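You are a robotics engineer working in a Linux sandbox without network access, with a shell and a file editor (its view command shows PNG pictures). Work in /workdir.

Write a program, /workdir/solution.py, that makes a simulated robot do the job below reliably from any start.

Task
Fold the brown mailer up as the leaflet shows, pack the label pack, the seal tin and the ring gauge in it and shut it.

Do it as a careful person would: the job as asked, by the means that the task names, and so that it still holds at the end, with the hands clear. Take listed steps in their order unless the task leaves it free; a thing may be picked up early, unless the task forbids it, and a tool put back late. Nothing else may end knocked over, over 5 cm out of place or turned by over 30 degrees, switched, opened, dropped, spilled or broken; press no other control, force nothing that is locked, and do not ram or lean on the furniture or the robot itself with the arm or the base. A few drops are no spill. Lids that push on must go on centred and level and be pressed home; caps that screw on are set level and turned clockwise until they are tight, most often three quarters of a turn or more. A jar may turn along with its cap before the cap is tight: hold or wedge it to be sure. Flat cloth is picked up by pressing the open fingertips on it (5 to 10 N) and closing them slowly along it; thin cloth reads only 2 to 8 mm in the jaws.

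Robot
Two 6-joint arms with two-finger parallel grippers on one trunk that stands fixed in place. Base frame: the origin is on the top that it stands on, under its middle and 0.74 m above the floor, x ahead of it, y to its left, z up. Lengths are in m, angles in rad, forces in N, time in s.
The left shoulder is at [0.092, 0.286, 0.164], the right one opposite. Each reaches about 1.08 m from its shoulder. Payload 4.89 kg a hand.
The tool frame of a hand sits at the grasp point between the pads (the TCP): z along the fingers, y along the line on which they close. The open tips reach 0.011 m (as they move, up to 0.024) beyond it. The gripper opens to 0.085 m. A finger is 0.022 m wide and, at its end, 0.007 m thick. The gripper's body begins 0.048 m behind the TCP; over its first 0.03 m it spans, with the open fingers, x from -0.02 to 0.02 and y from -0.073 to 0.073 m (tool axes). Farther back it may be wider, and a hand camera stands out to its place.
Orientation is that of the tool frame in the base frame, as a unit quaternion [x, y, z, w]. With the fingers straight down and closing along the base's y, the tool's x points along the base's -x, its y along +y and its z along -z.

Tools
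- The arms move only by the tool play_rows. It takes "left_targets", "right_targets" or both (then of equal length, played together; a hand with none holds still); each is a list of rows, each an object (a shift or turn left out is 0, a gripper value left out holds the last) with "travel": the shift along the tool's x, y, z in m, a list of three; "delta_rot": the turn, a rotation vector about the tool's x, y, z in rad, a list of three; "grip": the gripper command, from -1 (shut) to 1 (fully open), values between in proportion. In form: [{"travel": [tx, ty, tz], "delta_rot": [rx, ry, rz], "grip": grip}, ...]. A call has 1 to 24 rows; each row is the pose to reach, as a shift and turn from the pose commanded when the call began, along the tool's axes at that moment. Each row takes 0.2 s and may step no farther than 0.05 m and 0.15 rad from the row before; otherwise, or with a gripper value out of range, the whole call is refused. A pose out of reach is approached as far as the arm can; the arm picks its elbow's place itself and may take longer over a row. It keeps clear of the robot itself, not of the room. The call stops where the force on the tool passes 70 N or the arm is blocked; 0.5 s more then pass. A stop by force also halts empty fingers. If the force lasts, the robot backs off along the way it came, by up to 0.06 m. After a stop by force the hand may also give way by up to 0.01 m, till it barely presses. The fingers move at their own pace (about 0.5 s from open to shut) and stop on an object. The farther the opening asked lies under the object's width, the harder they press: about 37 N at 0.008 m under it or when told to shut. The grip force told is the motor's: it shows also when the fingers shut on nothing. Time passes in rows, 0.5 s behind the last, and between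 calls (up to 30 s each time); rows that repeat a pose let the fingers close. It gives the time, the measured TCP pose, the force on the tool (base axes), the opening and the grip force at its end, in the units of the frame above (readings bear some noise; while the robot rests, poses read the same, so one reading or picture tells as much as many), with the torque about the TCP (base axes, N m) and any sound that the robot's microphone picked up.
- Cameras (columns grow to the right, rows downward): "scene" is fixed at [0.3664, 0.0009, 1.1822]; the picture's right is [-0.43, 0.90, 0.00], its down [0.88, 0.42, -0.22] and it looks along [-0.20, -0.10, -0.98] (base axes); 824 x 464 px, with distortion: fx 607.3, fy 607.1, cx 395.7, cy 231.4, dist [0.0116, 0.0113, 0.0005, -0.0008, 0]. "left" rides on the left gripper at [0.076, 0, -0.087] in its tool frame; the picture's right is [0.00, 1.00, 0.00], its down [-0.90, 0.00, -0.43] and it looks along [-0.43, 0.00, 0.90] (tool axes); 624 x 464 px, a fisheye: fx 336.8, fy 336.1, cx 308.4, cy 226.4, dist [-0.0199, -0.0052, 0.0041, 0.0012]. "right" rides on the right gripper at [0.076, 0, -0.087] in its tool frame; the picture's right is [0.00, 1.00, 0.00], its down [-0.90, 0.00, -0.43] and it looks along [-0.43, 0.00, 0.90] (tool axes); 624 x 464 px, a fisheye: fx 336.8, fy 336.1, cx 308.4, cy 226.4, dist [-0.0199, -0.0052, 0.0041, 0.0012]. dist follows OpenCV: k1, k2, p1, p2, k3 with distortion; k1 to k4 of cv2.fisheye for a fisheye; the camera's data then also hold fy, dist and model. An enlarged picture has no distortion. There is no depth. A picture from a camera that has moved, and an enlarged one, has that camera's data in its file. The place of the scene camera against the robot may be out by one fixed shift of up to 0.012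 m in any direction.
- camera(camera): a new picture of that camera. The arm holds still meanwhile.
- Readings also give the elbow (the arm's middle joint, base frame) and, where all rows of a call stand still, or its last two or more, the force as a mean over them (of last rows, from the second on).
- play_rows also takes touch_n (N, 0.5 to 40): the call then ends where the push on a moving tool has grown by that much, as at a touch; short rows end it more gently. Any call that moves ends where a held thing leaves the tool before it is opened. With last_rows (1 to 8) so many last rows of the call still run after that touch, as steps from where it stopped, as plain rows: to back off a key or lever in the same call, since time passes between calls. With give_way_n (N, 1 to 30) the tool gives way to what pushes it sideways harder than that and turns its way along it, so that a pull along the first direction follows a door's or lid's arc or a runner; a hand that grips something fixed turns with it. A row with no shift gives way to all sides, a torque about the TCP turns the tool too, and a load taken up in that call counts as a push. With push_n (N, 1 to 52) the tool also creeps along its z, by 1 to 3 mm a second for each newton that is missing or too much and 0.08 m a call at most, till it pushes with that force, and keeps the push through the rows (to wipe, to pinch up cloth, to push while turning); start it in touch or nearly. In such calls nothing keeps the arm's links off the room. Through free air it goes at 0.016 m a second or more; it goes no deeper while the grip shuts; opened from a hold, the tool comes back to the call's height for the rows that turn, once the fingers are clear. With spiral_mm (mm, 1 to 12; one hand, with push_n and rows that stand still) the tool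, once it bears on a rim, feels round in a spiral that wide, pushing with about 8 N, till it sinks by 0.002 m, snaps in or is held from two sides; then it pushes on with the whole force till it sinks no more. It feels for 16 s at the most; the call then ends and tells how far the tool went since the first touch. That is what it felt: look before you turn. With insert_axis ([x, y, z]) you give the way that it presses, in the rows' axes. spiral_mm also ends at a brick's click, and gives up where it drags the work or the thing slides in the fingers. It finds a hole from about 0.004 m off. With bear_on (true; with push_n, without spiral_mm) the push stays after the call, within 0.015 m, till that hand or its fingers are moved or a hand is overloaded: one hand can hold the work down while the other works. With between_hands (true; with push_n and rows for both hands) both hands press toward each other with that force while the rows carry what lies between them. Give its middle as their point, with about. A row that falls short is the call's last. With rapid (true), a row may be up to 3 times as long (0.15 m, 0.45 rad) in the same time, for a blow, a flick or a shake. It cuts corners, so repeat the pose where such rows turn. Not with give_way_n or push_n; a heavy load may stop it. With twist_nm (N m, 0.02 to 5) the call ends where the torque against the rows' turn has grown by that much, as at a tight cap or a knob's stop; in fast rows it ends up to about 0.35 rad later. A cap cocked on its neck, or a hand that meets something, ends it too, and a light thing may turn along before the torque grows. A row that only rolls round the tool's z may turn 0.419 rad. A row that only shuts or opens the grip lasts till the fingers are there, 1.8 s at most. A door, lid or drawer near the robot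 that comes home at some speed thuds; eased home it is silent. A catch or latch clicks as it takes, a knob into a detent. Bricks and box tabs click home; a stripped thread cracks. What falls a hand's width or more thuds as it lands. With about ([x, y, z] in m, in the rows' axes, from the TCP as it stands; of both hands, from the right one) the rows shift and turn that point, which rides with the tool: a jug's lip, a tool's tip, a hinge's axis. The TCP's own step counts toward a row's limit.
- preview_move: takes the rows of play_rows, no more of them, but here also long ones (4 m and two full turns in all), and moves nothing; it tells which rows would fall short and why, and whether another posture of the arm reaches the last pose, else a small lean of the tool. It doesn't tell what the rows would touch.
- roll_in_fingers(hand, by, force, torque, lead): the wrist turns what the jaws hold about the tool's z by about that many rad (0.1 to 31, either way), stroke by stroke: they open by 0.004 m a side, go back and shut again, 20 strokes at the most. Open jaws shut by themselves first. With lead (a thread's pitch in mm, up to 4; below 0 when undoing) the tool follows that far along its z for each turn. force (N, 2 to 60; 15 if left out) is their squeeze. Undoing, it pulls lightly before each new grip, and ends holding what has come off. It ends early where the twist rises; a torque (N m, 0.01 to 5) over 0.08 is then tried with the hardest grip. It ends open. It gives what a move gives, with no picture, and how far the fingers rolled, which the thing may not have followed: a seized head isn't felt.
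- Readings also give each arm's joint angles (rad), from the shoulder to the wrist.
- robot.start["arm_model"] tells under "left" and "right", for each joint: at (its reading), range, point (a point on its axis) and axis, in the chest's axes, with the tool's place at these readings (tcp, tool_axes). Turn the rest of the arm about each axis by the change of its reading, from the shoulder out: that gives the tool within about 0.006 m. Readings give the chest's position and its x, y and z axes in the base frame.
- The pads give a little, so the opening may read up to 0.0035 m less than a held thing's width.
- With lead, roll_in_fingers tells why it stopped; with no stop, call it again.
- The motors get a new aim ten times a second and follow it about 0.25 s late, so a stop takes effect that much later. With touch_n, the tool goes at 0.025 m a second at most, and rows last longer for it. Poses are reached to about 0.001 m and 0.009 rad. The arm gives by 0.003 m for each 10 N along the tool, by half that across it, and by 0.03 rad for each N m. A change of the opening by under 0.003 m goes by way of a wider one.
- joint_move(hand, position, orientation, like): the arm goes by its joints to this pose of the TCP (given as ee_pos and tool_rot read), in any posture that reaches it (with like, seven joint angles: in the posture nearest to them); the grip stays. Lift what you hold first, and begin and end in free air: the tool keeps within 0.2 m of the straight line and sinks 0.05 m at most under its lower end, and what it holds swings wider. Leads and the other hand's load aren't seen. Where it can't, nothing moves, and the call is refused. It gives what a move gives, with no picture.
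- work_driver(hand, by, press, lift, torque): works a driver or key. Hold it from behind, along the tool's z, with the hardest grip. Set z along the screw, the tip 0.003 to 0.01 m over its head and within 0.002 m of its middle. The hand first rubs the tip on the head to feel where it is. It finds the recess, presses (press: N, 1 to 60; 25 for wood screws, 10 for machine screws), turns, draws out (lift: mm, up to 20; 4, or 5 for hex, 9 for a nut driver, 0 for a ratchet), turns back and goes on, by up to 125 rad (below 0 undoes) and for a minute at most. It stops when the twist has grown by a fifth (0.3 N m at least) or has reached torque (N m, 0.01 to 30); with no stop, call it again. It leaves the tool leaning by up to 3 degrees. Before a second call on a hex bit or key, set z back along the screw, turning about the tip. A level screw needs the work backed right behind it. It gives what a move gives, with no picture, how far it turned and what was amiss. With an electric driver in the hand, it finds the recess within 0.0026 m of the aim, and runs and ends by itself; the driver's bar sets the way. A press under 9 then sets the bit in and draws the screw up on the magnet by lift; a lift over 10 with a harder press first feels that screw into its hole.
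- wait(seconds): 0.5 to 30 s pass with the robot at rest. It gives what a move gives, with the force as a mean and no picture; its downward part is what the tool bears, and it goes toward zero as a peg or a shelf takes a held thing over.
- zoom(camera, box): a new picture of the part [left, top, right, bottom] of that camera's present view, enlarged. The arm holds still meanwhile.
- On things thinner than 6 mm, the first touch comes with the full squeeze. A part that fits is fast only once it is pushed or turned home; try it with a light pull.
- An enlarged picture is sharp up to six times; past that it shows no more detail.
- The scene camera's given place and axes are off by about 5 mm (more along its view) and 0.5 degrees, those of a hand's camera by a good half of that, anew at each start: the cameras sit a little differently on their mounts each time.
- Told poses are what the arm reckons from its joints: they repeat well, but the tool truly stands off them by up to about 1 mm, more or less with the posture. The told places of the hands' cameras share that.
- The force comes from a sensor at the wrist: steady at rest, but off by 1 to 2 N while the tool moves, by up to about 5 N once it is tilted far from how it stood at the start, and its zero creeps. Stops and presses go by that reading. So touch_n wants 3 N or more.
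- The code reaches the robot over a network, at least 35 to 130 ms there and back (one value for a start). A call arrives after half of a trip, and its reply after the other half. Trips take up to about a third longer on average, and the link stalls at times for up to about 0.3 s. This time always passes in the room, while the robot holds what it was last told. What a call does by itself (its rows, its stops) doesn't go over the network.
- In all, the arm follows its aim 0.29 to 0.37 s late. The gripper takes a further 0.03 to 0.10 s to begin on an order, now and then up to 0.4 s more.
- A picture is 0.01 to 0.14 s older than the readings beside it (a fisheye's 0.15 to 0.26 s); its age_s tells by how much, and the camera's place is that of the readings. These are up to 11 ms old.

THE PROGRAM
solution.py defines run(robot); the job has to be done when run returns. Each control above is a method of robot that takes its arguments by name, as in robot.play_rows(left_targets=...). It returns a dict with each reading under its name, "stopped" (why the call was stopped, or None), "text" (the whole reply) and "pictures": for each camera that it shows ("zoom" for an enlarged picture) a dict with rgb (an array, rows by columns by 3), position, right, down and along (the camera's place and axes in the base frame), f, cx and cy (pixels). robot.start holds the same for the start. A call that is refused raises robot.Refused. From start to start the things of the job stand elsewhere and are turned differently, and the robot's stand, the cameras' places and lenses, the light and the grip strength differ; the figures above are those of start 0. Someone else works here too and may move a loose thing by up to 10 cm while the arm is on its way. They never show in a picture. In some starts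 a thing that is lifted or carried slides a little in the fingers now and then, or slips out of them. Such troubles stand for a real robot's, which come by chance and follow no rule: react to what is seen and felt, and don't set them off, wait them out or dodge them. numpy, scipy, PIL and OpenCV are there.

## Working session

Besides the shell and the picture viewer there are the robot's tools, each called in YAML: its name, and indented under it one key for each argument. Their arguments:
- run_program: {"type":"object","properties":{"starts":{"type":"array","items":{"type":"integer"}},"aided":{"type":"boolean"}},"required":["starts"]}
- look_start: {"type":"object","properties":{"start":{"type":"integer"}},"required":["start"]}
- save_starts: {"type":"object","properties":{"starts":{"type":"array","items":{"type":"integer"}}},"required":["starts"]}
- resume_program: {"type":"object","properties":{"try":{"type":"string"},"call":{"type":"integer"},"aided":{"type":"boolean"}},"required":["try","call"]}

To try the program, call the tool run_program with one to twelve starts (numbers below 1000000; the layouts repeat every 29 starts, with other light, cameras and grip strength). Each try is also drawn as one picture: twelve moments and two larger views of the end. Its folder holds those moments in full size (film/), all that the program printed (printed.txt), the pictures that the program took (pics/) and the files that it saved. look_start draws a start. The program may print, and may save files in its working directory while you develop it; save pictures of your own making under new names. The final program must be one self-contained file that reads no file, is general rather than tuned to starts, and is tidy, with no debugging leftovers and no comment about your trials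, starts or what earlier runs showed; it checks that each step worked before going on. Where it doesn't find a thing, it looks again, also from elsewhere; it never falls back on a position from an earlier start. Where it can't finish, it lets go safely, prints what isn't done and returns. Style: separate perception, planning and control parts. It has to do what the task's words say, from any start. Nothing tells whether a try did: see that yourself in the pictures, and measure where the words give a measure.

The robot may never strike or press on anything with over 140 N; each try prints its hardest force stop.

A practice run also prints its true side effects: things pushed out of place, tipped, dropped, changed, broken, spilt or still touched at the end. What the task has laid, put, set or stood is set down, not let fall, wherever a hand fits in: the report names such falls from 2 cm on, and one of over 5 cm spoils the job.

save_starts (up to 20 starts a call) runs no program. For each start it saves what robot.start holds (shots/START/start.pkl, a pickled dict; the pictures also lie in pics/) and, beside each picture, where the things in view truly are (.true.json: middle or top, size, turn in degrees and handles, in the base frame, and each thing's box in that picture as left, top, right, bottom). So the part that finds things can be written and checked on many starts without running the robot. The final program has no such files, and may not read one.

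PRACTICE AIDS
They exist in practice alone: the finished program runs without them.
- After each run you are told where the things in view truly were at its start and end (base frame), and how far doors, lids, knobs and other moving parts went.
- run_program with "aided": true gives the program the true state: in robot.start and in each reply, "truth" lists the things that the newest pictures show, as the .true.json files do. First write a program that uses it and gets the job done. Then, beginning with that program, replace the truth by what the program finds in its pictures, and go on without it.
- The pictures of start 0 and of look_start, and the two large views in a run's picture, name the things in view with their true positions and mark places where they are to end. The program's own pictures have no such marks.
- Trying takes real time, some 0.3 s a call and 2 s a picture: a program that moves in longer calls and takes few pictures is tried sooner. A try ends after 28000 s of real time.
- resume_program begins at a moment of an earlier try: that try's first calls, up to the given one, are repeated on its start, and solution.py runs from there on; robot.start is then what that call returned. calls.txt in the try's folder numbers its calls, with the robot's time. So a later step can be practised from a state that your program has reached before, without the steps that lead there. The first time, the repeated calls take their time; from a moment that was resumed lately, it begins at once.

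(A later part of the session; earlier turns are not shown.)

```bash
cd /workdir && cat src/d_control.py src/z_run.py && sed -n 1,300p src/e_job.py
```

```text
# ======================================================================================
# Control
# ======================================================================================

ROW_TIME = 0.2


class Arms:
    """Moves the hands along poses in the base frame and keeps the world's arms up to date."""

    def __init__(self, robot, world):
        self.robot, self.world, self.reading, self.clicks = robot, world, {}, 0
        self.note(robot.start)
        self.aim = {hand: self.pose(hand) for hand in HANDS}
        self.asked = dict(world.opening)

    def note(self, reply):
        self.reading = {**{k: v for k, v in self.reading.items() if 'mean' not in k}, **reply}
        self.clicks += reply.get('text', '').count('click')
        for hand in HANDS:
            self.world.joints[hand] = np.delete(self.reading[f'{hand}_joint angles'], 2)
            self.world.opening[hand] = np.clip(1000 * self.reading[f'{hand}_grip_width'], 0, MAX_OPENING)
        return reply

    def pose(self, hand):
        return pose(Rotation.from_quat(self.reading[f'{hand}_tool_rot']).as_matrix(),
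                    1000 * np.array(self.reading[f'{hand}_ee_pos']))

    def force(self, hand):
        return np.array(self.reading.get(f'{hand}_mean force', self.reading[f'{hand}_ft_force']))

    def wait(self, seconds):
        self.note(self.robot.wait(seconds=seconds))

    def settle(self, hand):
        """Make the robot's commanded pose the known one; only in free air."""
        here = self.pose(hand)
        self.note(self.robot.joint_move(hand=hand, position=(here[:3, 3] / 1000).tolist(),
                                        orientation=Rotation.from_matrix(here[:3, :3]).as_quat().tolist(),
                                        like=list(self.reading[f'{hand}_joint angles'])))
        self.aim[hand] = here

    def play(self, hand, rows):
        """Play rows of (pose, opening). A force stop or a row that falls short is a failure; card that
        slides off the fingers ends a call too, and then the rest is played (grips are checked elsewhere)."""
        while rows:
            batch, back = rows[:24], np.linalg.inv(self.aim[hand])
            targets = [{'travel': ((back @ frame)[:3, 3] / 1000).tolist(),
                        'delta_rot': Rotation.from_matrix((back @ frame)[:3, :3]).as_rotvec().tolist(),
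                        'grip': float(np.clip(2 * opening / MAX_OPENING - 1, -1, 1))} for frame, opening in batch]
            reply = self.note(self.robot.play_rows(**{f'{hand}_targets': targets}))
            self.aim[hand], self.asked[hand] = batch[-1]
            stopped, other = reply['stopped'], OTHER[hand]
            if stopped:
                kept, self.aim = self.aim[other], {each: self.pose(each) for each in HANDS}
                row = re.search(r'row (\d+)', stopped)
                if 'held thing' not in stopped:
                    raise Failed(f'the {hand} hand was stopped: {stopped}')
                if hand in self.world.loads:
                    raise Slipped(f'a thing slipped out of the {hand} hand')
                if apart(kept, self.aim[other])[0] > 1:
                    self.move(other, [kept], 10)
                done = int(row[1]) if row else len(batch)
                rows = self.rows((self.aim[hand], batch[done - 1][1]), [batch[done - 1]], 60) + rows[done:]
            elif 'short' in reply['text'] or apart(self.pose(hand), self.aim[hand])[0] > 25:
                self.aim[hand] = self.pose(hand)
                raise Blocked(f'the {hand} arm fell short of its way')
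            else:
                rows = rows[24:]

    def rows(self, start, stops, speed):
        """Rows that lead from start through the stops, all (pose, opening), at a speed in mm/s."""
        rows = []
        for (a, opening_a), (b, opening_b) in zip([start] + stops, stops):
            distance, angle = apart(a, b)
            count = int(np.ceil(max(distance / speed / ROW_TIME, angle / min(0.14, 0.003 * speed), 1e-3)))
            rows += [(between(a, b, k / count), opening_a + (opening_b - opening_a) * k / count)
                     for k in range(1, count + 1)]
        return rows

    def move(self, hand, stops, speed=60, stay=0):
        """Go through poses or (pose, opening) pairs in straight lines, then stay for some rows."""
        pairs = []
        for stop in stops:
            pairs.append(stop if isinstance(stop, tuple) else (stop, pairs[-1][1] if pairs else self.asked[hand]))
        self.play(hand, self.rows((self.aim[hand], self.asked[hand]), pairs, speed) + pairs[-1:] * stay)

    def nudge(self, hand, by, speed=60, stay=0):
        self.move(hand, [shifted(self.aim[hand], by)], speed, stay)

    def grip(self, hand, opening):
        self.play(hand, [(self.aim[hand], opening)] * 2)

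    def travel(self, hand, goal, opening=None):
        """Go through free air to a pose, slowly where there is little room. The fingers shut before, or open after."""
        now = self.world.opening[hand]
        opening = self.asked[hand] if opening is None else opening
        width = min(opening, self.asked[hand])
        if width < self.asked[hand] and slack(self.world, hand, self.world.joints[hand][None], now)[0] < 20:
            self.grip(hand, width)
            if self.world.opening[hand] > width + 2:
                self.grip(hand, now)
                raise Failed(f'the {hand} fingers are not clear')
        rows, last = [], self.aim[hand]
        for poses, spare in plan_travel(self.world, hand, goal, now if hand in self.world.loads else width):
            for k in range(1, len(poses)):
                distance, angle = apart(last, poses[min(k + 1, len(poses) - 1)])
                share = np.clip(spare[max(0, k - 4):k + 12].min() / 22, 0.3, 1)
                if k == len(poses) - 1 or distance > 44 * share or angle > 0.135 * share ** 0.5:
                    rows += self.rows((last, width), [(poses[k], width)], 240)
                    last = poses[k]
            rows.append(rows[-1])
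        self.play(hand, rows + [(goal, opening)] * (1 + 2 * (opening > width)))

    def press(self, hand, direction, newtons, unloaded, most=14):
        """Creep along a direction until the hand pushes with this force; returns the way gone, or None."""
        gone = 0.0
        while True:
            missing = newtons + (self.force(hand) - unloaded) @ direction
            if missing < 0.15 * newtons:
                return gone
            if gone >= most:
                return None
            step = float(np.clip(missing / 2.8, 0.8, 5))
            self.nudge(hand, direction * step, speed=10, stay=2)
            gone += step

    def push(self, hand, direction, newtons, unloaded, most=14):
        gone = self.press(hand, direction, newtons, unloaded, most)
        if gone is None:
            raise Failed(f'the {hand} hand feels nothing where the card should be')
        return gone


def run(robot):
    job = Job(robot)
    steps = [('find the mailer and the things', job.survey), ('fold the mailer up', job.raise_walls)]
    steps += [(f'pack the {name}', lambda name=name, layer=layer: job.pack(name, layer))
              for layer, name in enumerate(SIZES)]
    steps += [('shut the mailer', job.close)]
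    while steps:
        try:
            steps[0][1]()
        except (Failed, robot.Refused) as trouble:
            print(f'Giving up: {trouble}. Not done: ' + '; '.join(what for what, _ in steps))
            job.back_off()
            with contextlib.suppress(Failed):
                job.let_go()
            return
        steps.pop(0)
    print('The mailer is folded, packed and shut.')

# ======================================================================================
# The job
# ======================================================================================

OVERFOLD = 146  # from here a crease springs back to about a right angle
Hold = namedtuple('Hold', 'hand at part box')  # a hand presses a part of the mailer on the table


class Job:
    def __init__(self, robot):
        self.world = World()
        self.arms = Arms(robot, self.world)
        self.eyes = Eyes(robot, self.arms, self.world)
        self.holding = None
        self.pinching = set()
        self.rolled = set()   # the hands that have felt their side wall rolled over
        self.posts = {}       # for each hand, where it last stood to watch the mailer, and the mailer's place then
        self.place = None

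    # ---- getting about and looking ----

    def free_hands(self):
        return [hand for hand in HANDS if hand not in self.pinching and not (self.holding and self.holding.hand == hand)]

    def make_room(self, hand, poses):
        """Swing the other arm aside, if it is idle and near this hand's way."""
        idle = OTHER[hand]
        if idle in self.free_hands():
            spots = np.array([self.arms.aim[idle], *swung_aside(idle)])
            costs = pose_costs(self.world.passing(hand, poses), idle, spots, self.world.opening[idle])
            best = np.argmin(costs + 0.1 * np.arange(len(spots)))
            if best:
                self.arms.travel(idle, spots[best])

    def go(self, hand, goal, opening=None):
        """Take a hand through free air to a pose; if there is no way, the other arm tries making one."""
        world, idle = self.world, OTHER[hand]
        with contextlib.suppress(Blocked):
            return self.arms.travel(hand, goal, opening)
        for aside in swung_aside(idle)[::-1] if idle in self.free_hands() and idle not in world.loads else ():
            with contextlib.suppress(Blocked):
                if np.isfinite(pose_costs(world.passing(hand, [goal]), idle, aside, world.opening[idle])[0]):
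                    plan_travel(world.passing(idle, [aside]), hand, goal, world.opening[hand])
                    self.arms.travel(idle, aside)
                    break
        self.arms.travel(hand, goal, opening)

    def view(self, hand, *viewpoint):
        at = plan_view(self.world, hand, *viewpoint)
        self.make_room(hand, [at])
        self.go(hand, at, MAX_OPENING)
        return self.eyes.shoot(hand)

    def withdraw(self, hand):
        """Take a hand out of the way, to where its camera sees the mailer from the front and the side."""
        world, arms = self.world, self.arms
        if hand not in self.posts or apart(self.posts[hand][1], world.box)[0] > 40:
            middle = apply(world.box, (0, 20, 65))
            self.posts[hand] = plan_view(world, hand, middle, 58 * MIRROR[hand][1], 47, 390), world.box
        if max(apart(arms.aim[hand], self.posts[hand][0])) > 0.05:
            self.go(hand, self.posts[hand][0], MAX_OPENING)

    def withdraw_all(self):
        """Withdraw the free hands; one may have to wait for the other."""
        for hand in sorted(self.free_hands(), key=lambda hand: self.arms.aim[hand][1, 3] * MIRROR[hand][1]) * 2:
            with contextlib.suppress(Failed):
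                self.withdraw(hand)

    def look(self, *creases):
        """Measure where the mailer is and how far these creases are folded.
        If the pictures do not fit, look from elsewhere too, and doubt every crease."""
        world, eyes = self.world, self.eyes
        self.withdraw_all()
        if not eyes.track([eyes.shoot(hand) for hand in self.free_hands()], creases):
            self.let_go()
            self.withdraw_all()
            views = [eyes.shoot(hand) for hand in HANDS]
            for hand in HANDS:
                with contextlib.suppress(Failed):
                    views.append(self.view(hand, apply(world.box, (0, 20, 50)), 25 * MIRROR[hand][1], 62, 440))
                    self.withdraw(hand)
            if not eyes.track(views, [name for name in list(PANELS)[1:] if 'top' not in name and 'inner' not in name]):
                raise Failed('the mailer is not seen lying on the table as it should')
        if self.holding and apart(self.holding.box, world.box)[0] > 12:
            self.let_go()

    def survey(self):
        """Find the table's edge, the mailer and the things, and learn how the cameras sit."""
        world, eyes, views = self.world, self.eyes, []
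        for hand in HANDS:
            self.arms.settle(hand)
        for spot, heading in (((190, 330, 0), 15), ((220, 100, 0), 45)):
            views += [self.view(hand, spot * MIRROR[hand], heading * MIRROR[hand][1], 68, 500) for hand in HANDS]
            eyes.find_table_edge(views)
            if eyes.find_mailer(views):
                break
        else:
            raise Failed('the mailer is nowhere to be seen')
        middle, close = apply(world.box, (0, 50, 0)), []
        for hand in HANDS:
            sign = MIRROR[hand][1]
            for heading, height, distance, roll in ((20, 62, 440, 0), (45, 68, 430, 130)):
                close.append(self.view(hand, middle, heading * sign, height, distance, roll * sign))
            self.withdraw(hand)
            close.append(eyes.shoot(hand))
        if not eyes.calibrate(close):
            self.look()
        eyes.find_things(views + close, list(SIZES))
        for name in SIZES:
            if name not in world.things:
                self.search(name)

    def search(self, name, near=None):
        """Look for a thing: where it was last, then all over the table."""
        world = self.world
        world.things.pop(name, None)
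        spots = [(x, y * sign, 0) for x, y in ((170, 520), (60, 200), (260, 250)) for sign in (1, -1)]
        for spot in ([] if near is None else [near * (1, 1, 0), world.box[:3, 3]]) + spots:
            hand = 'left' if spot[1] > 0 else 'right'
            self.withdraw_all()
            try:
                view = self.view(hand, np.array(spot, float), -20 * MIRROR[hand][1], 62, 340)
            except Failed:
                continue
            self.eyes.find_things([view], [name])
            if name in world.things:
                return
        raise Failed(f'the {name} is nowhere to be seen')

    # ---- skills ----

    def press_on(self, hand, at, newtons):
        arms = self.arms
        self.make_room(hand, [at, shifted(at, 40 * UP)])
        self.go(hand, shifted(at, 14 * UP), 0)
        unloaded = arms.force(hand)
        arms.move(hand, [shifted(at, 3 * UP)], 40)
        arms.move(hand, [shifted(at, -4 * UP)], 10, stay=2)
        arms.push(hand, -UP, newtons, unloaded)

    def hold(self, hand, at, part, newtons=28):
        """Press the mailer on the table with the shut fingertips."""
        self.press_on(hand, at, newtons)
        self.holding = Hold(hand, at, part, self.world.box)

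    def let_go(self):
        if self.holding:
            (hand, at, _, _), self.holding = self.holding, None
            self.arms.move(hand, [shifted(at, 2 * UP), shifted(at, 16 * UP)], 50)

    def holds(self, hand, part):
        """Whether this hand holds this part already; any other hold is given up."""
        if self.holding and (self.holding.hand, self.holding.part) != (hand, part):
            other = self.holding.hand
            self.let_go()
            if other != hand:
                self.withdraw(other)
        return bool(self.holding)

    def hold_side(self, hand, scenes, with_other=False):
        if not self.holds(hand, 'side'):
            sign = self.world.sign(hand)
            spot = 182 * sign, np.clip(self.world.box[0, 3] + 42 - self.world.table_edge, 8, 38)
            self.hold(hand, plan_hold(hand, spot, (10 * sign, -20), scenes, with_other), 'side')

    def hold_rim(self, hand, poses):
        """Hold the box by a side wall, clear of the poses that the other hand will go through."""
        self.hold(hand, plan_rim_hold(self.world.passing(OTHER[hand], poses), hand), 'rim', 26)

    def straddle(self, hand, poses, opening):
        """Bring the open fingers to the first of the poses that the hand is to go through."""
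        before = shifted(poses[0], -58 * poses[0][:3, 2])
        self.make_room(hand, [before, *poses])
        self.go(hand, before, opening)
        self.pinching.add(hand)
        self.arms.move(hand, poses[:1], 80)

    def pinch(self, hand, poses, opening=36):
        self.straddle(hand, poses, opening)
        self.arms.grip(hand, 0)
        self.check_pinch(hand)

    def check_pinch(self, hand):
        if not 1.2 < self.world.opening[hand] < 6:
            raise Failed(f'the {hand} hand does not have the card')

    def unpinch(self, hand):
        self.pinching.discard(hand)
        self.arms.grip(hand, max(30, self.world.opening[hand] + 12))
        self.arms.nudge(hand, -68 * self.arms.aim[hand][:3, 2], 120)

    def back_off(self):
        """After a mishap: open pinches and draw low hands back; a hand that holds the mailer down stays."""
        arms = self.arms
        for hand in self.free_hands() + list(self.pinching):
            with contextlib.suppress(Failed):
                if hand in self.pinching:
                    self.unpinch(hand)
                elif arms.aim[hand][2, 3] < 230:
                    if self.world.opening[hand] > 2:
                        arms.grip(hand, min(self.world.opening[hand] + 20, MAX_OPENING))
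                    arms.move(hand, [shifted(arms.aim[hand], 15 * UP - 30 * arms.aim[hand][:3, 2])], 50)
        if self.holding and self.holding.part == 'rim':
            self.let_go()

    def feel_table(self, hand, at):
        """How far off the arm's height is at a pose just over the table; 0 if the table ends before it."""
        arms = self.arms
        arms.move(hand, [shifted(at, 2 * UP)], 40, stay=1)
        unloaded, sag = arms.force(hand), arms.aim[hand][2, 3] - arms.pose(hand)[2, 3]
        arms.move(hand, [shifted(at, -UP * (TIP_CLEAR + 1.2))], 4, stay=2)
        if arms.press(hand, -UP, 2.0, unloaded, 1.5) is None:
            return 0.0
        return sag + arms.pose(hand)[2, 3] + TIP_CLEAR - at[2, 3]

    def lift_edge(self, hand, poses, folds, inward, overhangs):
        """Take a flat flap up by its edge. On the table the fingertip has only 2 mm of the edge and soon slips,
        so it just starts the crease, and then takes the edge again where that now stands off the table."""
        arms = self.arms
        before = shifted(poses[0], -9 * inward)
        arms.travel(hand, shifted(before, 14 * UP), 0)
        unloaded = arms.force(hand)
        low = UP * (-9 if overhangs else self.feel_table(hand, before)); self.log('table', low[2])
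        arms.move(hand, [shifted(before, low + 0.3 * UP), shifted(poses[0], low + inward)], 14, stay=2)
        bite = 1 + arms.push(hand, inward, 12 if overhangs else 15, unloaded); self.log('edge', round(bite, 1))
        if not overhangs:
            start = [shifted(at, low + inward * bite) for at, fold in zip(poses, folds) if 0 < fold < 32]
            arms.move(hand, start, 60); self.log('start')
            arms.move(hand, [shifted(before, UP * (start[-1][2, 3] - before[2, 3])), shifted(before, 6 * UP)], 70); self.log('drop')
            low += 1.5 * UP
            arms.move(hand, [shifted(before, low), shifted(poses[0], low + bite * inward)], 25)
            bite += arms.push(hand, inward, 12, unloaded); self.log('edge', round(bite, 1))
        arms.move(hand, [shifted(at, inward * bite * np.interp(fold, (25, 60), (1, 0))
                                 + UP * np.interp(fold, (0, 15, 30, 60), (low[2], min(low[2], -3), -5, 0)))
                         for at, fold in zip(poses[1:], folds[1:])], 50); self.log('lifted')

    def stroke(self, hand, approach, push, retreat, stay, newtons=0, sway=()):
        """Push a flap through the keys, and on downwards till it resists with some force;
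        keep it there for a while, so that the crease sets, and let it spring back."""
        arms = self.arms
        poses = plan_stroke(self.world, hand, [approach._replace(touching=())] + push + retreat, sway=sway)[1]
        arms.travel(hand, poses[0], 0)
        arms.move(hand, poses[1:1 + len(push)], 55, stay=2)
        if newtons:
            unloaded = arms.force(hand) - 2.5 * UP
            arms.nudge(hand, -6 * UP, 10, stay=2)
            for _ in range(2):
                arms.press(hand, -UP, newtons, unloaded, 5)
                arms.wait(stay / 2)
        else:
            arms.wait(stay)
        self.log('over')
        arms.move(hand, poses[1 + len(push):], 70)

    def overfold(self, hand, crease, spot, top, stay, sway=()):
        """Fold a small flap far over, pushing at spot(angle), so that it springs back to a right angle."""
        world, start, rest = self.world, self.world.angles[crease], rest_angle(top)

        def key(angle, gap=0.0):
            return push_key(world, crease, angle, spot(angle), gap)
        self.stroke(hand, key(start, 14), [key(a) for a in np.linspace(start, top, int((top - start) / 12) + 2)],
                    [key(a) for a in np.linspace(top, rest, 5)[1:]] + [key(rest - 5, 12)], stay, 0, sway)
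        world.angles[crease] = rest

    # ---- folding ----

    def start_front(self, worker, top=135):
        world, arms, holder, crease = self.world, self.arms, OTHER[worker], 'front wall'
        sign = world.sign(worker)
        if not self.holds(holder, 'floor'):
            self.hold(holder, plan_hold(holder, (0, 25), (-15 * sign, 25), world.sweep(crease, (0, top))), 'floor')
        self.look()
        if not self.holding:
            raise Failed('the mailer has been moved')
        spot, folds = (30 * sign, -106), (0, 8, 18, 28, 38, 48, 60)
        lift = lift_keys(world, crease, (spot[0], -123), (0, -1), folds)
        push = [push_key(world, crease, a, spot) for a in np.linspace(72, top, 6)]
        back = [push_key(world, crease, a, spot, gap) for a, gap in ((110, 0), (90, 0), (72, 0), (62, 12))]
        poses = plan_stroke(world, worker, lift + push + back)[1]
        overhangs = min(apply(world.box, (spot[0] + x, -123, 0))[0] for x in (-13, 13)) > world.table_edge + 8
        self.lift_edge(worker, poses[:len(lift)], folds, world.along((0, 1, 0)), overhangs)
        arms.move(worker, poses[len(lift):], 55)
        world.angles[crease] = rest_angle(top, held=False)
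        self.let_go()

    def start_back(self, worker, goal, tilt=66):
        """Slide the mailer to a place and start the back crease: one hand keeps the back wall flat
        while the other tips the floor up."""
        world, arms, holder = self.world, self.arms, OTHER[worker]
        front, rest, sign = world.angles['front wall'], rest_angle(tilt), world.sign(worker)
        scenes = [world.imagine(goal @ folded('back wall', -a), {'back wall': a, 'front wall': front - 0.3 * a})
                  for a in np.linspace(0, tilt, 7)]
        first, *poses = plan_pinch(worker, 'front wall', [world] + scenes, (60, 45), False)
        self.let_go()
        self.pinch(worker, [first, between(first, poses[0], 0.5), *poses])
        arms.move(worker, [shifted(poses[0], 0.5 * UP)], 70)
        self.check_pinch(worker)
        world.box = goal; self.log('slid')
        self.hold(holder, plan_hold(holder, (-55 * sign, 104), (-20 * sign, 10), [world.passing(worker, poses)], True), 'back')
```

```bash
cd /workdir && sed -n 300,640p src/e_job.py
```

```text
        self.hold(holder, plan_hold(holder, (-55 * sign, 104), (-20 * sign, 10), [world.passing(worker, poses)], True), 'back')
        arms.move(worker, poses[1:], 60)
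        arms.wait(4); self.log('tipped')
        arms.move(worker, poses[-2:2:-1], 60)
        self.let_go()
        arms.nudge(holder, world.along((-130 * sign, 0, 100)), 120)
        arms.move(worker, poses[2::-1], 60); self.log('down')
        world.angles['back wall'] = rest - 3
        beside = world.passing(worker, [poses[0], shifted(poses[0], -68 * poses[0][:3, 2])])
        self.hold_side(holder, beside.sweep('back wall', (rest, 90, 120, OVERFOLD)), True)
        self.unpinch(worker)

    def overfold_back(self, worker):
        world, crease = self.world, 'back wall'
        start, sign = world.angles[crease], world.sign(worker)
        self.hold_side(OTHER[worker], world.sweep(crease, (start, 90, 120, OVERFOLD)))

        def at_edge(angle, gap=0.0, overlap=16):
            return edge_key(world, crease, angle, (99 * sign, 223), gap, overlap)

        def on_face(angle, x, y, gap=0.0):
            return push_key(world, crease, angle, (x * sign, y), gap)
        self.stroke(worker, at_edge(start, 18, 32),
                    [at_edge(a, 0, overlap) for a, overlap in zip(np.linspace(start, 92, 6), (26, 20, 16, 16, 16, 16))]
                    + [on_face(104, 85, 195), on_face(116, 60, 145), on_face(127, 40, 112), on_face(137, 40, 113)],
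                    [on_face(135, 40, 110), on_face(115, 50, 125), on_face(100, 60, 150), on_face(84, 70, 180, 14)],
                    10, 10)
        world.angles[crease] = rest_angle(OVERFOLD)

    def overfold_front(self, worker):
        world, crease = self.world, 'front wall'
        start, spot = world.angles[crease], (20 * world.sign(worker), -110)
        self.hold_side(OTHER[worker], world.sweep(crease, (start, OVERFOLD)))
        self.stroke(worker, push_key(world, crease, start - 4, spot, 12),
                    [push_key(world, crease, a, spot) for a in np.linspace(start, 137, 8)],
                    [push_key(world, crease, a, spot, gap)
                     for a, gap in ((135, 0), (118, 0), (100, 0), (82, 0), (78, 12))], 10, 10)
        world.angles[crease] = rest_angle(OVERFOLD)

    def slide(self, hand):
        """Slide the mailer by its front wall to the place of work."""
        world = self.world
        self.holds(OTHER[hand], 'side')
        poses = plan_pinch(hand, 'front wall', [world, world.imagine(self.place)], (30, 45), bool(self.holding))
        self.pinch(hand, poses)
        self.let_go()
        self.arms.move(hand, [shifted(poses[1], 0.5 * UP)], 70, stay=1)
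        world.box = self.place
        self.unpinch(hand)

    def fold_ear(self, worker, end):
        """The push ends low on the ear, where it bends the ear's wall out least."""
        world, y = self.world, 1 if end == 'back' else -1
        self.hold_side(OTHER[worker], [world])
        self.overfold(worker, f'{world.side(worker)} {end} ear',
                      lambda angle: (131 * world.sign(worker), y * np.interp(angle, (40, 90), (80, 69))), 154, 6,
                      (84, 91) if end == 'back' else ())

    def start_side(self, hand, tilt=56):
        """Start the crease of the far side wall by tipping the box sideways on it."""
        world, arms = self.world, self.arms
        self.holds(hand, None)
        crease, tilts = f'{world.side(OTHER[hand])} outer wall', np.linspace(0, tilt, 6)
        upright = world.imagine(self.place, {'front wall': 89})
        first, *poses = plan_pinch(hand, 'front wall', [world] + [upright.tipped(crease, a) for a in tilts],
                                   (-45, -30, 30, 45), False)
        poses = [shifted(at, UP * a / 18) for at, a in zip(poses, tilts)]
        self.pinch(hand, [first, *poses])
        arms.move(hand, poses, 60)
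        world.box = self.place
        arms.wait(4); self.log('tipped')
        arms.move(hand, poses[-2::-1], 60)
        world.angles.update({'front wall': 86, crease: rest_angle(tilt) - 4})
        self.unpinch(hand)

    def roll_side(self, worker):
        """Roll a side wall over its ears, while the other hand keeps the back wall upright."""
        world, arms, holder = self.world, self.arms, OTHER[worker]
        upright = world.imagine(angles={'back wall': 91, 'lid': 0, 'tuck flap': 0})
        keys = roll_keys(upright, world.side(worker))
        poses = plan_stroke(upright, worker, keys, False, [95])[1]
        held, found = plan_pinch(holder, 'tuck flap', [upright.passing(worker, poses), world], (0, 20, 40))
        self.pinch(holder, [found, held], 76)
        arms.move(holder, [between(found, held, 0.5), held], 40, stay=1)
        world.angles.update(upright.angles); self.log('upright')
        arms.travel(worker, poses[0], keys[0].opening)
        stops = [(at, key.opening) for at, key in zip(poses, keys)]
        arms.move(worker, stops[1:-5], 45); self.log('rolling')
        self.pinching.add(worker)
        arms.move(worker, stops[-5:], 30, stay=1); self.log('rolled')
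        world.angles.update(keys[-1].angles)
        self.drive_home(worker)
        self.unpinch(holder)

    def drive_home(self, hand):
        """Squeeze a rolled wall, which brings its tabs over the slots, and press it down till both click."""
        world, arms = self.world, self.arms
        arms.grip(hand, 0); self.log('pinch', world.opening[hand])
        if world.opening[hand] > 13:
            arms.nudge(hand, 5 * UP, 8, stay=2); self.log('up', world.opening[hand])
        if not 7 < world.opening[hand] < 13:
            raise Failed('the side wall is not rolled over')
        self.rolled.add(hand)
        for newtons, most in ((20, 20), (30, 10), (38, 8), (46, 8), (54, 8)):
            if arms.clicks >= 2 or arms.press(hand, -UP, newtons, np.zeros(3), most) is None:
                break
            self.log('down')
        self.unpinch(hand)

    def seat_side(self, hand):
        """Take a wall that is rolled but not locked once more."""
        keys = roll_keys(self.world, self.world.side(hand))[-1:]
        at = plan_stroke(self.world, hand, keys, with_other=False)[1][0]
        self.straddle(hand, [at], 30)
        self.drive_home(hand)

    def fold_wing(self, worker):
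        world, holder = self.world, OTHER[worker]
        self.pinch(holder, plan_pinch(holder, 'tuck flap', [world], (30, 45)), 60)
        self.overfold(worker, f'{world.side(worker)} lid wing', lambda _: (126 * world.sign(worker), 186), 152, 8)
        self.unpinch(holder)

    def fold_tuck(self, hand):
        """Crease the tuck flap only so far that it will still press on the front wall and keep the lid shut."""
        world, arms = self.world, self.arms
        folds = np.linspace(world.angles['tuck flap'], 104, 9)
        poses = plan_pinch(hand, 'tuck flap', world.sweep('tuck flap', folds), (20, 40), False)
        self.hold_rim(OTHER[hand], poses)
        self.pinch(hand, poses, 50)
        arms.move(hand, poses[1:], 60)
        arms.wait(8); self.log('tucked')
        arms.move(hand, [at for at, fold in zip(poses, folds) if fold > 60][::-1], 60)
        world.angles['tuck flap'] = 60
        self.unpinch(hand)
        self.let_go()

    def shut(self, hand):
        world, arms = self.world, self.arms
        keys = shut_keys(world, world.sign(hand))
        poses = plan_stroke(world, hand, keys, with_other=False)[1]
        self.hold_rim(OTHER[hand], poses)
        arms.travel(hand, shifted(poses[0], -30 * poses[0][:3, 2]), keys[0].opening)
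        stops = [(at, key.opening) for at, key in zip(poses, keys)]
        arms.move(hand, stops[:2], 30, stay=1); self.log('astride')
        arms.move(hand, stops[2:5], 30, stay=1); self.log('36')
        arms.move(hand, stops[5:8], 30, stay=1); self.log('swung')
        arms.move(hand, stops[8:11], 30); self.log('entered')
        arms.move(hand, stops[11:], 30, stay=1); self.log('home')
        arms.wait(15)
        world.angles.update({'lid': 90, 'tuck flap': 90})
        arms.nudge(hand, 40 * UP, 40)
        self.let_go()

    def press_lid(self, hand):
        world = self.world
        keys = [push_key(world, 'lid', angle, (0, 190), gap) for angle, gap in ((74, 12), (78, 0), (86, 0), (93, 0))]
        self.stroke(hand, keys[0], keys[1:], keys[:1], 20)

    def is_shut(self):
        for hand in HANDS:
            with contextlib.suppress(Failed):
                middle = apply(self.world.box, (0, -20, 70))
                return self.eyes.sees_shut(self.view(hand, middle, 68 * MIRROR[hand][1], 20, 320, 180))
        return False

    # ---- carrying ----

    def choose_carry(self, name, targets):
        """The best hand and grasp; the other arm is swung aside if it has to be."""
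        world = self.world
        self.withdraw_all()
        options = [(plan_carry(world, hand, name, targets), None) for hand in HANDS]
        if min(carry.cost for carry, _ in options) > 8:
            options += [(plan_carry(world.passing(OTHER[hand], [at]), hand, name, targets), at)
                        for hand in HANDS for at in swung_aside(OTHER[hand])]
        carry, aside = min(options, key=lambda option: option[0].cost + 2 * (option[1] is not None))
        if np.isinf(carry.cost):
            raise Blocked(f'no hand can carry the {name}')
        if aside is not None:
            self.arms.travel(OTHER[carry.hand], aside)
        return carry

    def approach(self, name, targets):
        """Bring a hand over a thing, and make sure from there that it still lies where it did."""
        world, arms = self.world, self.arms
        carry = self.choose_carry(name, targets)
        for _ in range(4):
            lay = world.things[name]
            self.go(carry.hand, shifted(carry.pick, 45 * UP), pick_opening(world, name))
            if not self.eyes.locate(self.eyes.shoot(carry.hand), name):
                self.search(name, lay[:3, 3])
                carry = self.choose_carry(name, targets)
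            elif apart(lay, world.things[name])[0] < 10 and apart(lay, world.things[name])[1] < 0.15:
                return carry._replace(pick=world.things[name] @ np.linalg.inv(lay) @ carry.pick)
            else:
                carry = plan_carry(world, carry.hand, name, targets)
                if carry.cost > 12:
                    carry = self.choose_carry(name, targets)
        raise Failed(f'the {name} does not stay where it is seen')

    def set_down(self, hand, name, at):
        world, arms = self.world, self.arms
        self.go(hand, above(at, 55))
        arms.move(hand, [above(at, 25), shifted(at, 9 * UP)], 50, stay=2)
        unloaded = arms.force(hand)
        arms.move(hand, [shifted(at, UP)], 12, stay=2)
        self.log('felt', arms.press(hand, -UP, 2.5, unloaded, 20))
        del world.loads[hand]
        arms.grip(hand, SIZES[name][1] + 12)
        arms.move(hand, [shifted(at, 15 * UP), above(at, 55)], 70)

    def carry(self, name, targets):
        """Take a thing to one of the targets, and see where it has come to lie."""
        world, arms = self.world, self.arms
        if name not in world.things:
            self.search(name)
        _, hand, pick, place, grasp = self.approach(name, targets)
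        arms.move(hand, [shifted(pick, 45 * UP), pick], 60, stay=1)
        arms.grip(hand, 0); self.log('grip', hand, world.opening[hand])
        if abs(world.opening[hand] - SIZES[name][1]) > 4:
            arms.grip(hand, pick_opening(world, name))
            raise Failed(f'the fingers missed the {name}')
        rise, spheres = 60 if world.is_packed(name) else 30, thing_spheres(name)
        world.loads[hand] = np.column_stack([apply(np.linalg.inv(grasp), spheres[:, :3]), spheres[:, 3]])
        del world.things[name]
        try:
            arms.move(hand, [above(pick, rise)], 80)
            self.set_down(hand, name, place)
        except Slipped as trouble:
            print(trouble)
            del world.loads[hand]
            return self.search(name, arms.pose(hand)[:3, 3])
        except Failed:
            if hand in world.loads:
                self.set_down(hand, name, pick)
            raise
        world.things[name] = place @ np.linalg.inv(grasp)
        if not self.eyes.locate(self.eyes.shoot(hand), name):
            self.search(name, place[:3, 3])

    # ---- the whole ----

    def achieve(self, what, is_done, step, hands, creases=()):
        """Try a step, with each of the hands in turn, till a look shows that it has worked."""
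        for hand in (hands * 4)[:4]:
            if is_done():
                return
            try:
                step(hand)
            except Failed as trouble:
                print(f'{what}: {trouble}')
                self.back_off()
            self.look(*creases)
        if not is_done():
            raise Failed(f'{what} did not work')

    def fold(self, crease, least, step, hands, also=()):
        self.achieve(f'folding the {crease}', lambda: self.world.angles[crease] > least, step, hands, (crease, *also))

    def clear_way(self, places):
        for name in in_the_way(self.world, places):
            self.achieve(f'moving the {name} aside',
                         lambda: name in self.world.things and name not in in_the_way(self.world, places),
                         lambda _: self.carry(name, free_spots(self.world, name, places)), HANDS)

    def is_in_place(self):
        distance, angle = apart(self.world.box, self.place)
        return distance < 18 and angle < 0.08 and self.world.box[0, 3] < self.world.table_edge - 17

    def centre(self, hands):
        self.achieve('sliding the mailer', self.is_in_place, self.slide, hands)

    def fold_ears(self, hands, ends):
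        for hand, end in itertools.product(hands, ends):
            self.fold(f'{self.world.side(hand)} {end} ear', 80, lambda _: self.fold_ear(hand, end), (hand,),
                      [f'{end} wall'])

    def lock_side(self, hand):
        world, self.arms.clicks = self.world, 0
        outer, top, inner = family(f'{world.side(hand)} outer wall')

        def is_rolled():
            return hand in self.rolled and world.angles[outer] > 80
        self.fold(outer, 14, self.start_side, (OTHER[hand],), ['front wall', 'back wall'])
        self.achieve(f'locking the {outer}', lambda: is_rolled() and self.arms.clicks >= 2,
                     lambda _: self.seat_side(hand) if is_rolled() else self.roll_side(hand), (hand,),
                     [outer, 'back wall', 'lid'])
        ears = f'{world.side(hand)} front ear', f'{world.side(hand)} back ear'
        world.angles.update({outer: 90, top: 81, inner: 99, **dict.fromkeys(ears, 90)})
        world.locked.update((outer, top, inner, *ears))

    def raise_walls(self):
        world = self.world
        first, self.place = plan_places(world); print('  places', first[:2, 3], self.place[:2, 3])
        self.clear_way([world.box, first, self.place])
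        hands = HANDS if world.box[1, 3] < 0 else HANDS[::-1]
        self.fold('front wall', 45, self.start_front, hands)
        hands = HANDS if first[1, 3] < 0 else HANDS[::-1]
        self.fold('back wall', 14, lambda hand: self.start_back(hand, first), hands, ['front wall'])
        hands = (OTHER[self.holding.hand], self.holding.hand) if self.holding else hands
        self.fold('back wall', 72, self.overfold_back, hands)
        self.centre(hands)
        self.fold('front wall', 76, self.overfold_front, hands)
        self.fold_ears(hands, ['back', 'front'])
        self.let_go()
        self.look('front wall', 'back wall')
        for hand in hands:
            self.lock_side(hand)
        self.centre(hands)

    def pack(self, name, layer):
        """The things go into one pile in the middle, where neither the wings nor the tuck flap come."""
        world = self.world

        def is_done():
            return world.is_packed(name) and all(abs(
                apply(np.linalg.inv(world.box), world.things[name][:3, 3])[:2] - (0, 3)) < (16, 8 + 8 * bool(layer)))

        def step(_):
            try:
                self.carry(name, world.box @ pose([turn(UP, 90), turn(UP, 270)], (0, 3, CARD + layer * THING_HEIGHT)))
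            except Blocked:  # no grasp suits both places, so the thing goes to a handier one first
                self.carry(name, free_spots(world, name, [world.box] * 2))
        self.achieve(f'packing the {name}', is_done, step, HANDS)

    def close(self):
        world = self.world
        for hand in HANDS:
            self.fold(f'{world.side(hand)} lid wing', 83, self.fold_wing, (hand,), ['lid'])
        self.fold('tuck flap', 48, self.fold_tuck, HANDS[::-1], ['lid'])
        self.achieve('shutting the lid', lambda: world.angles['lid'] > 74 and self.is_shut(),
                     lambda hand: self.press_lid(hand) if world.angles['lid'] > 74 else self.shut(hand),
                     HANDS[::-1], ['lid', 'tuck flap'])
```

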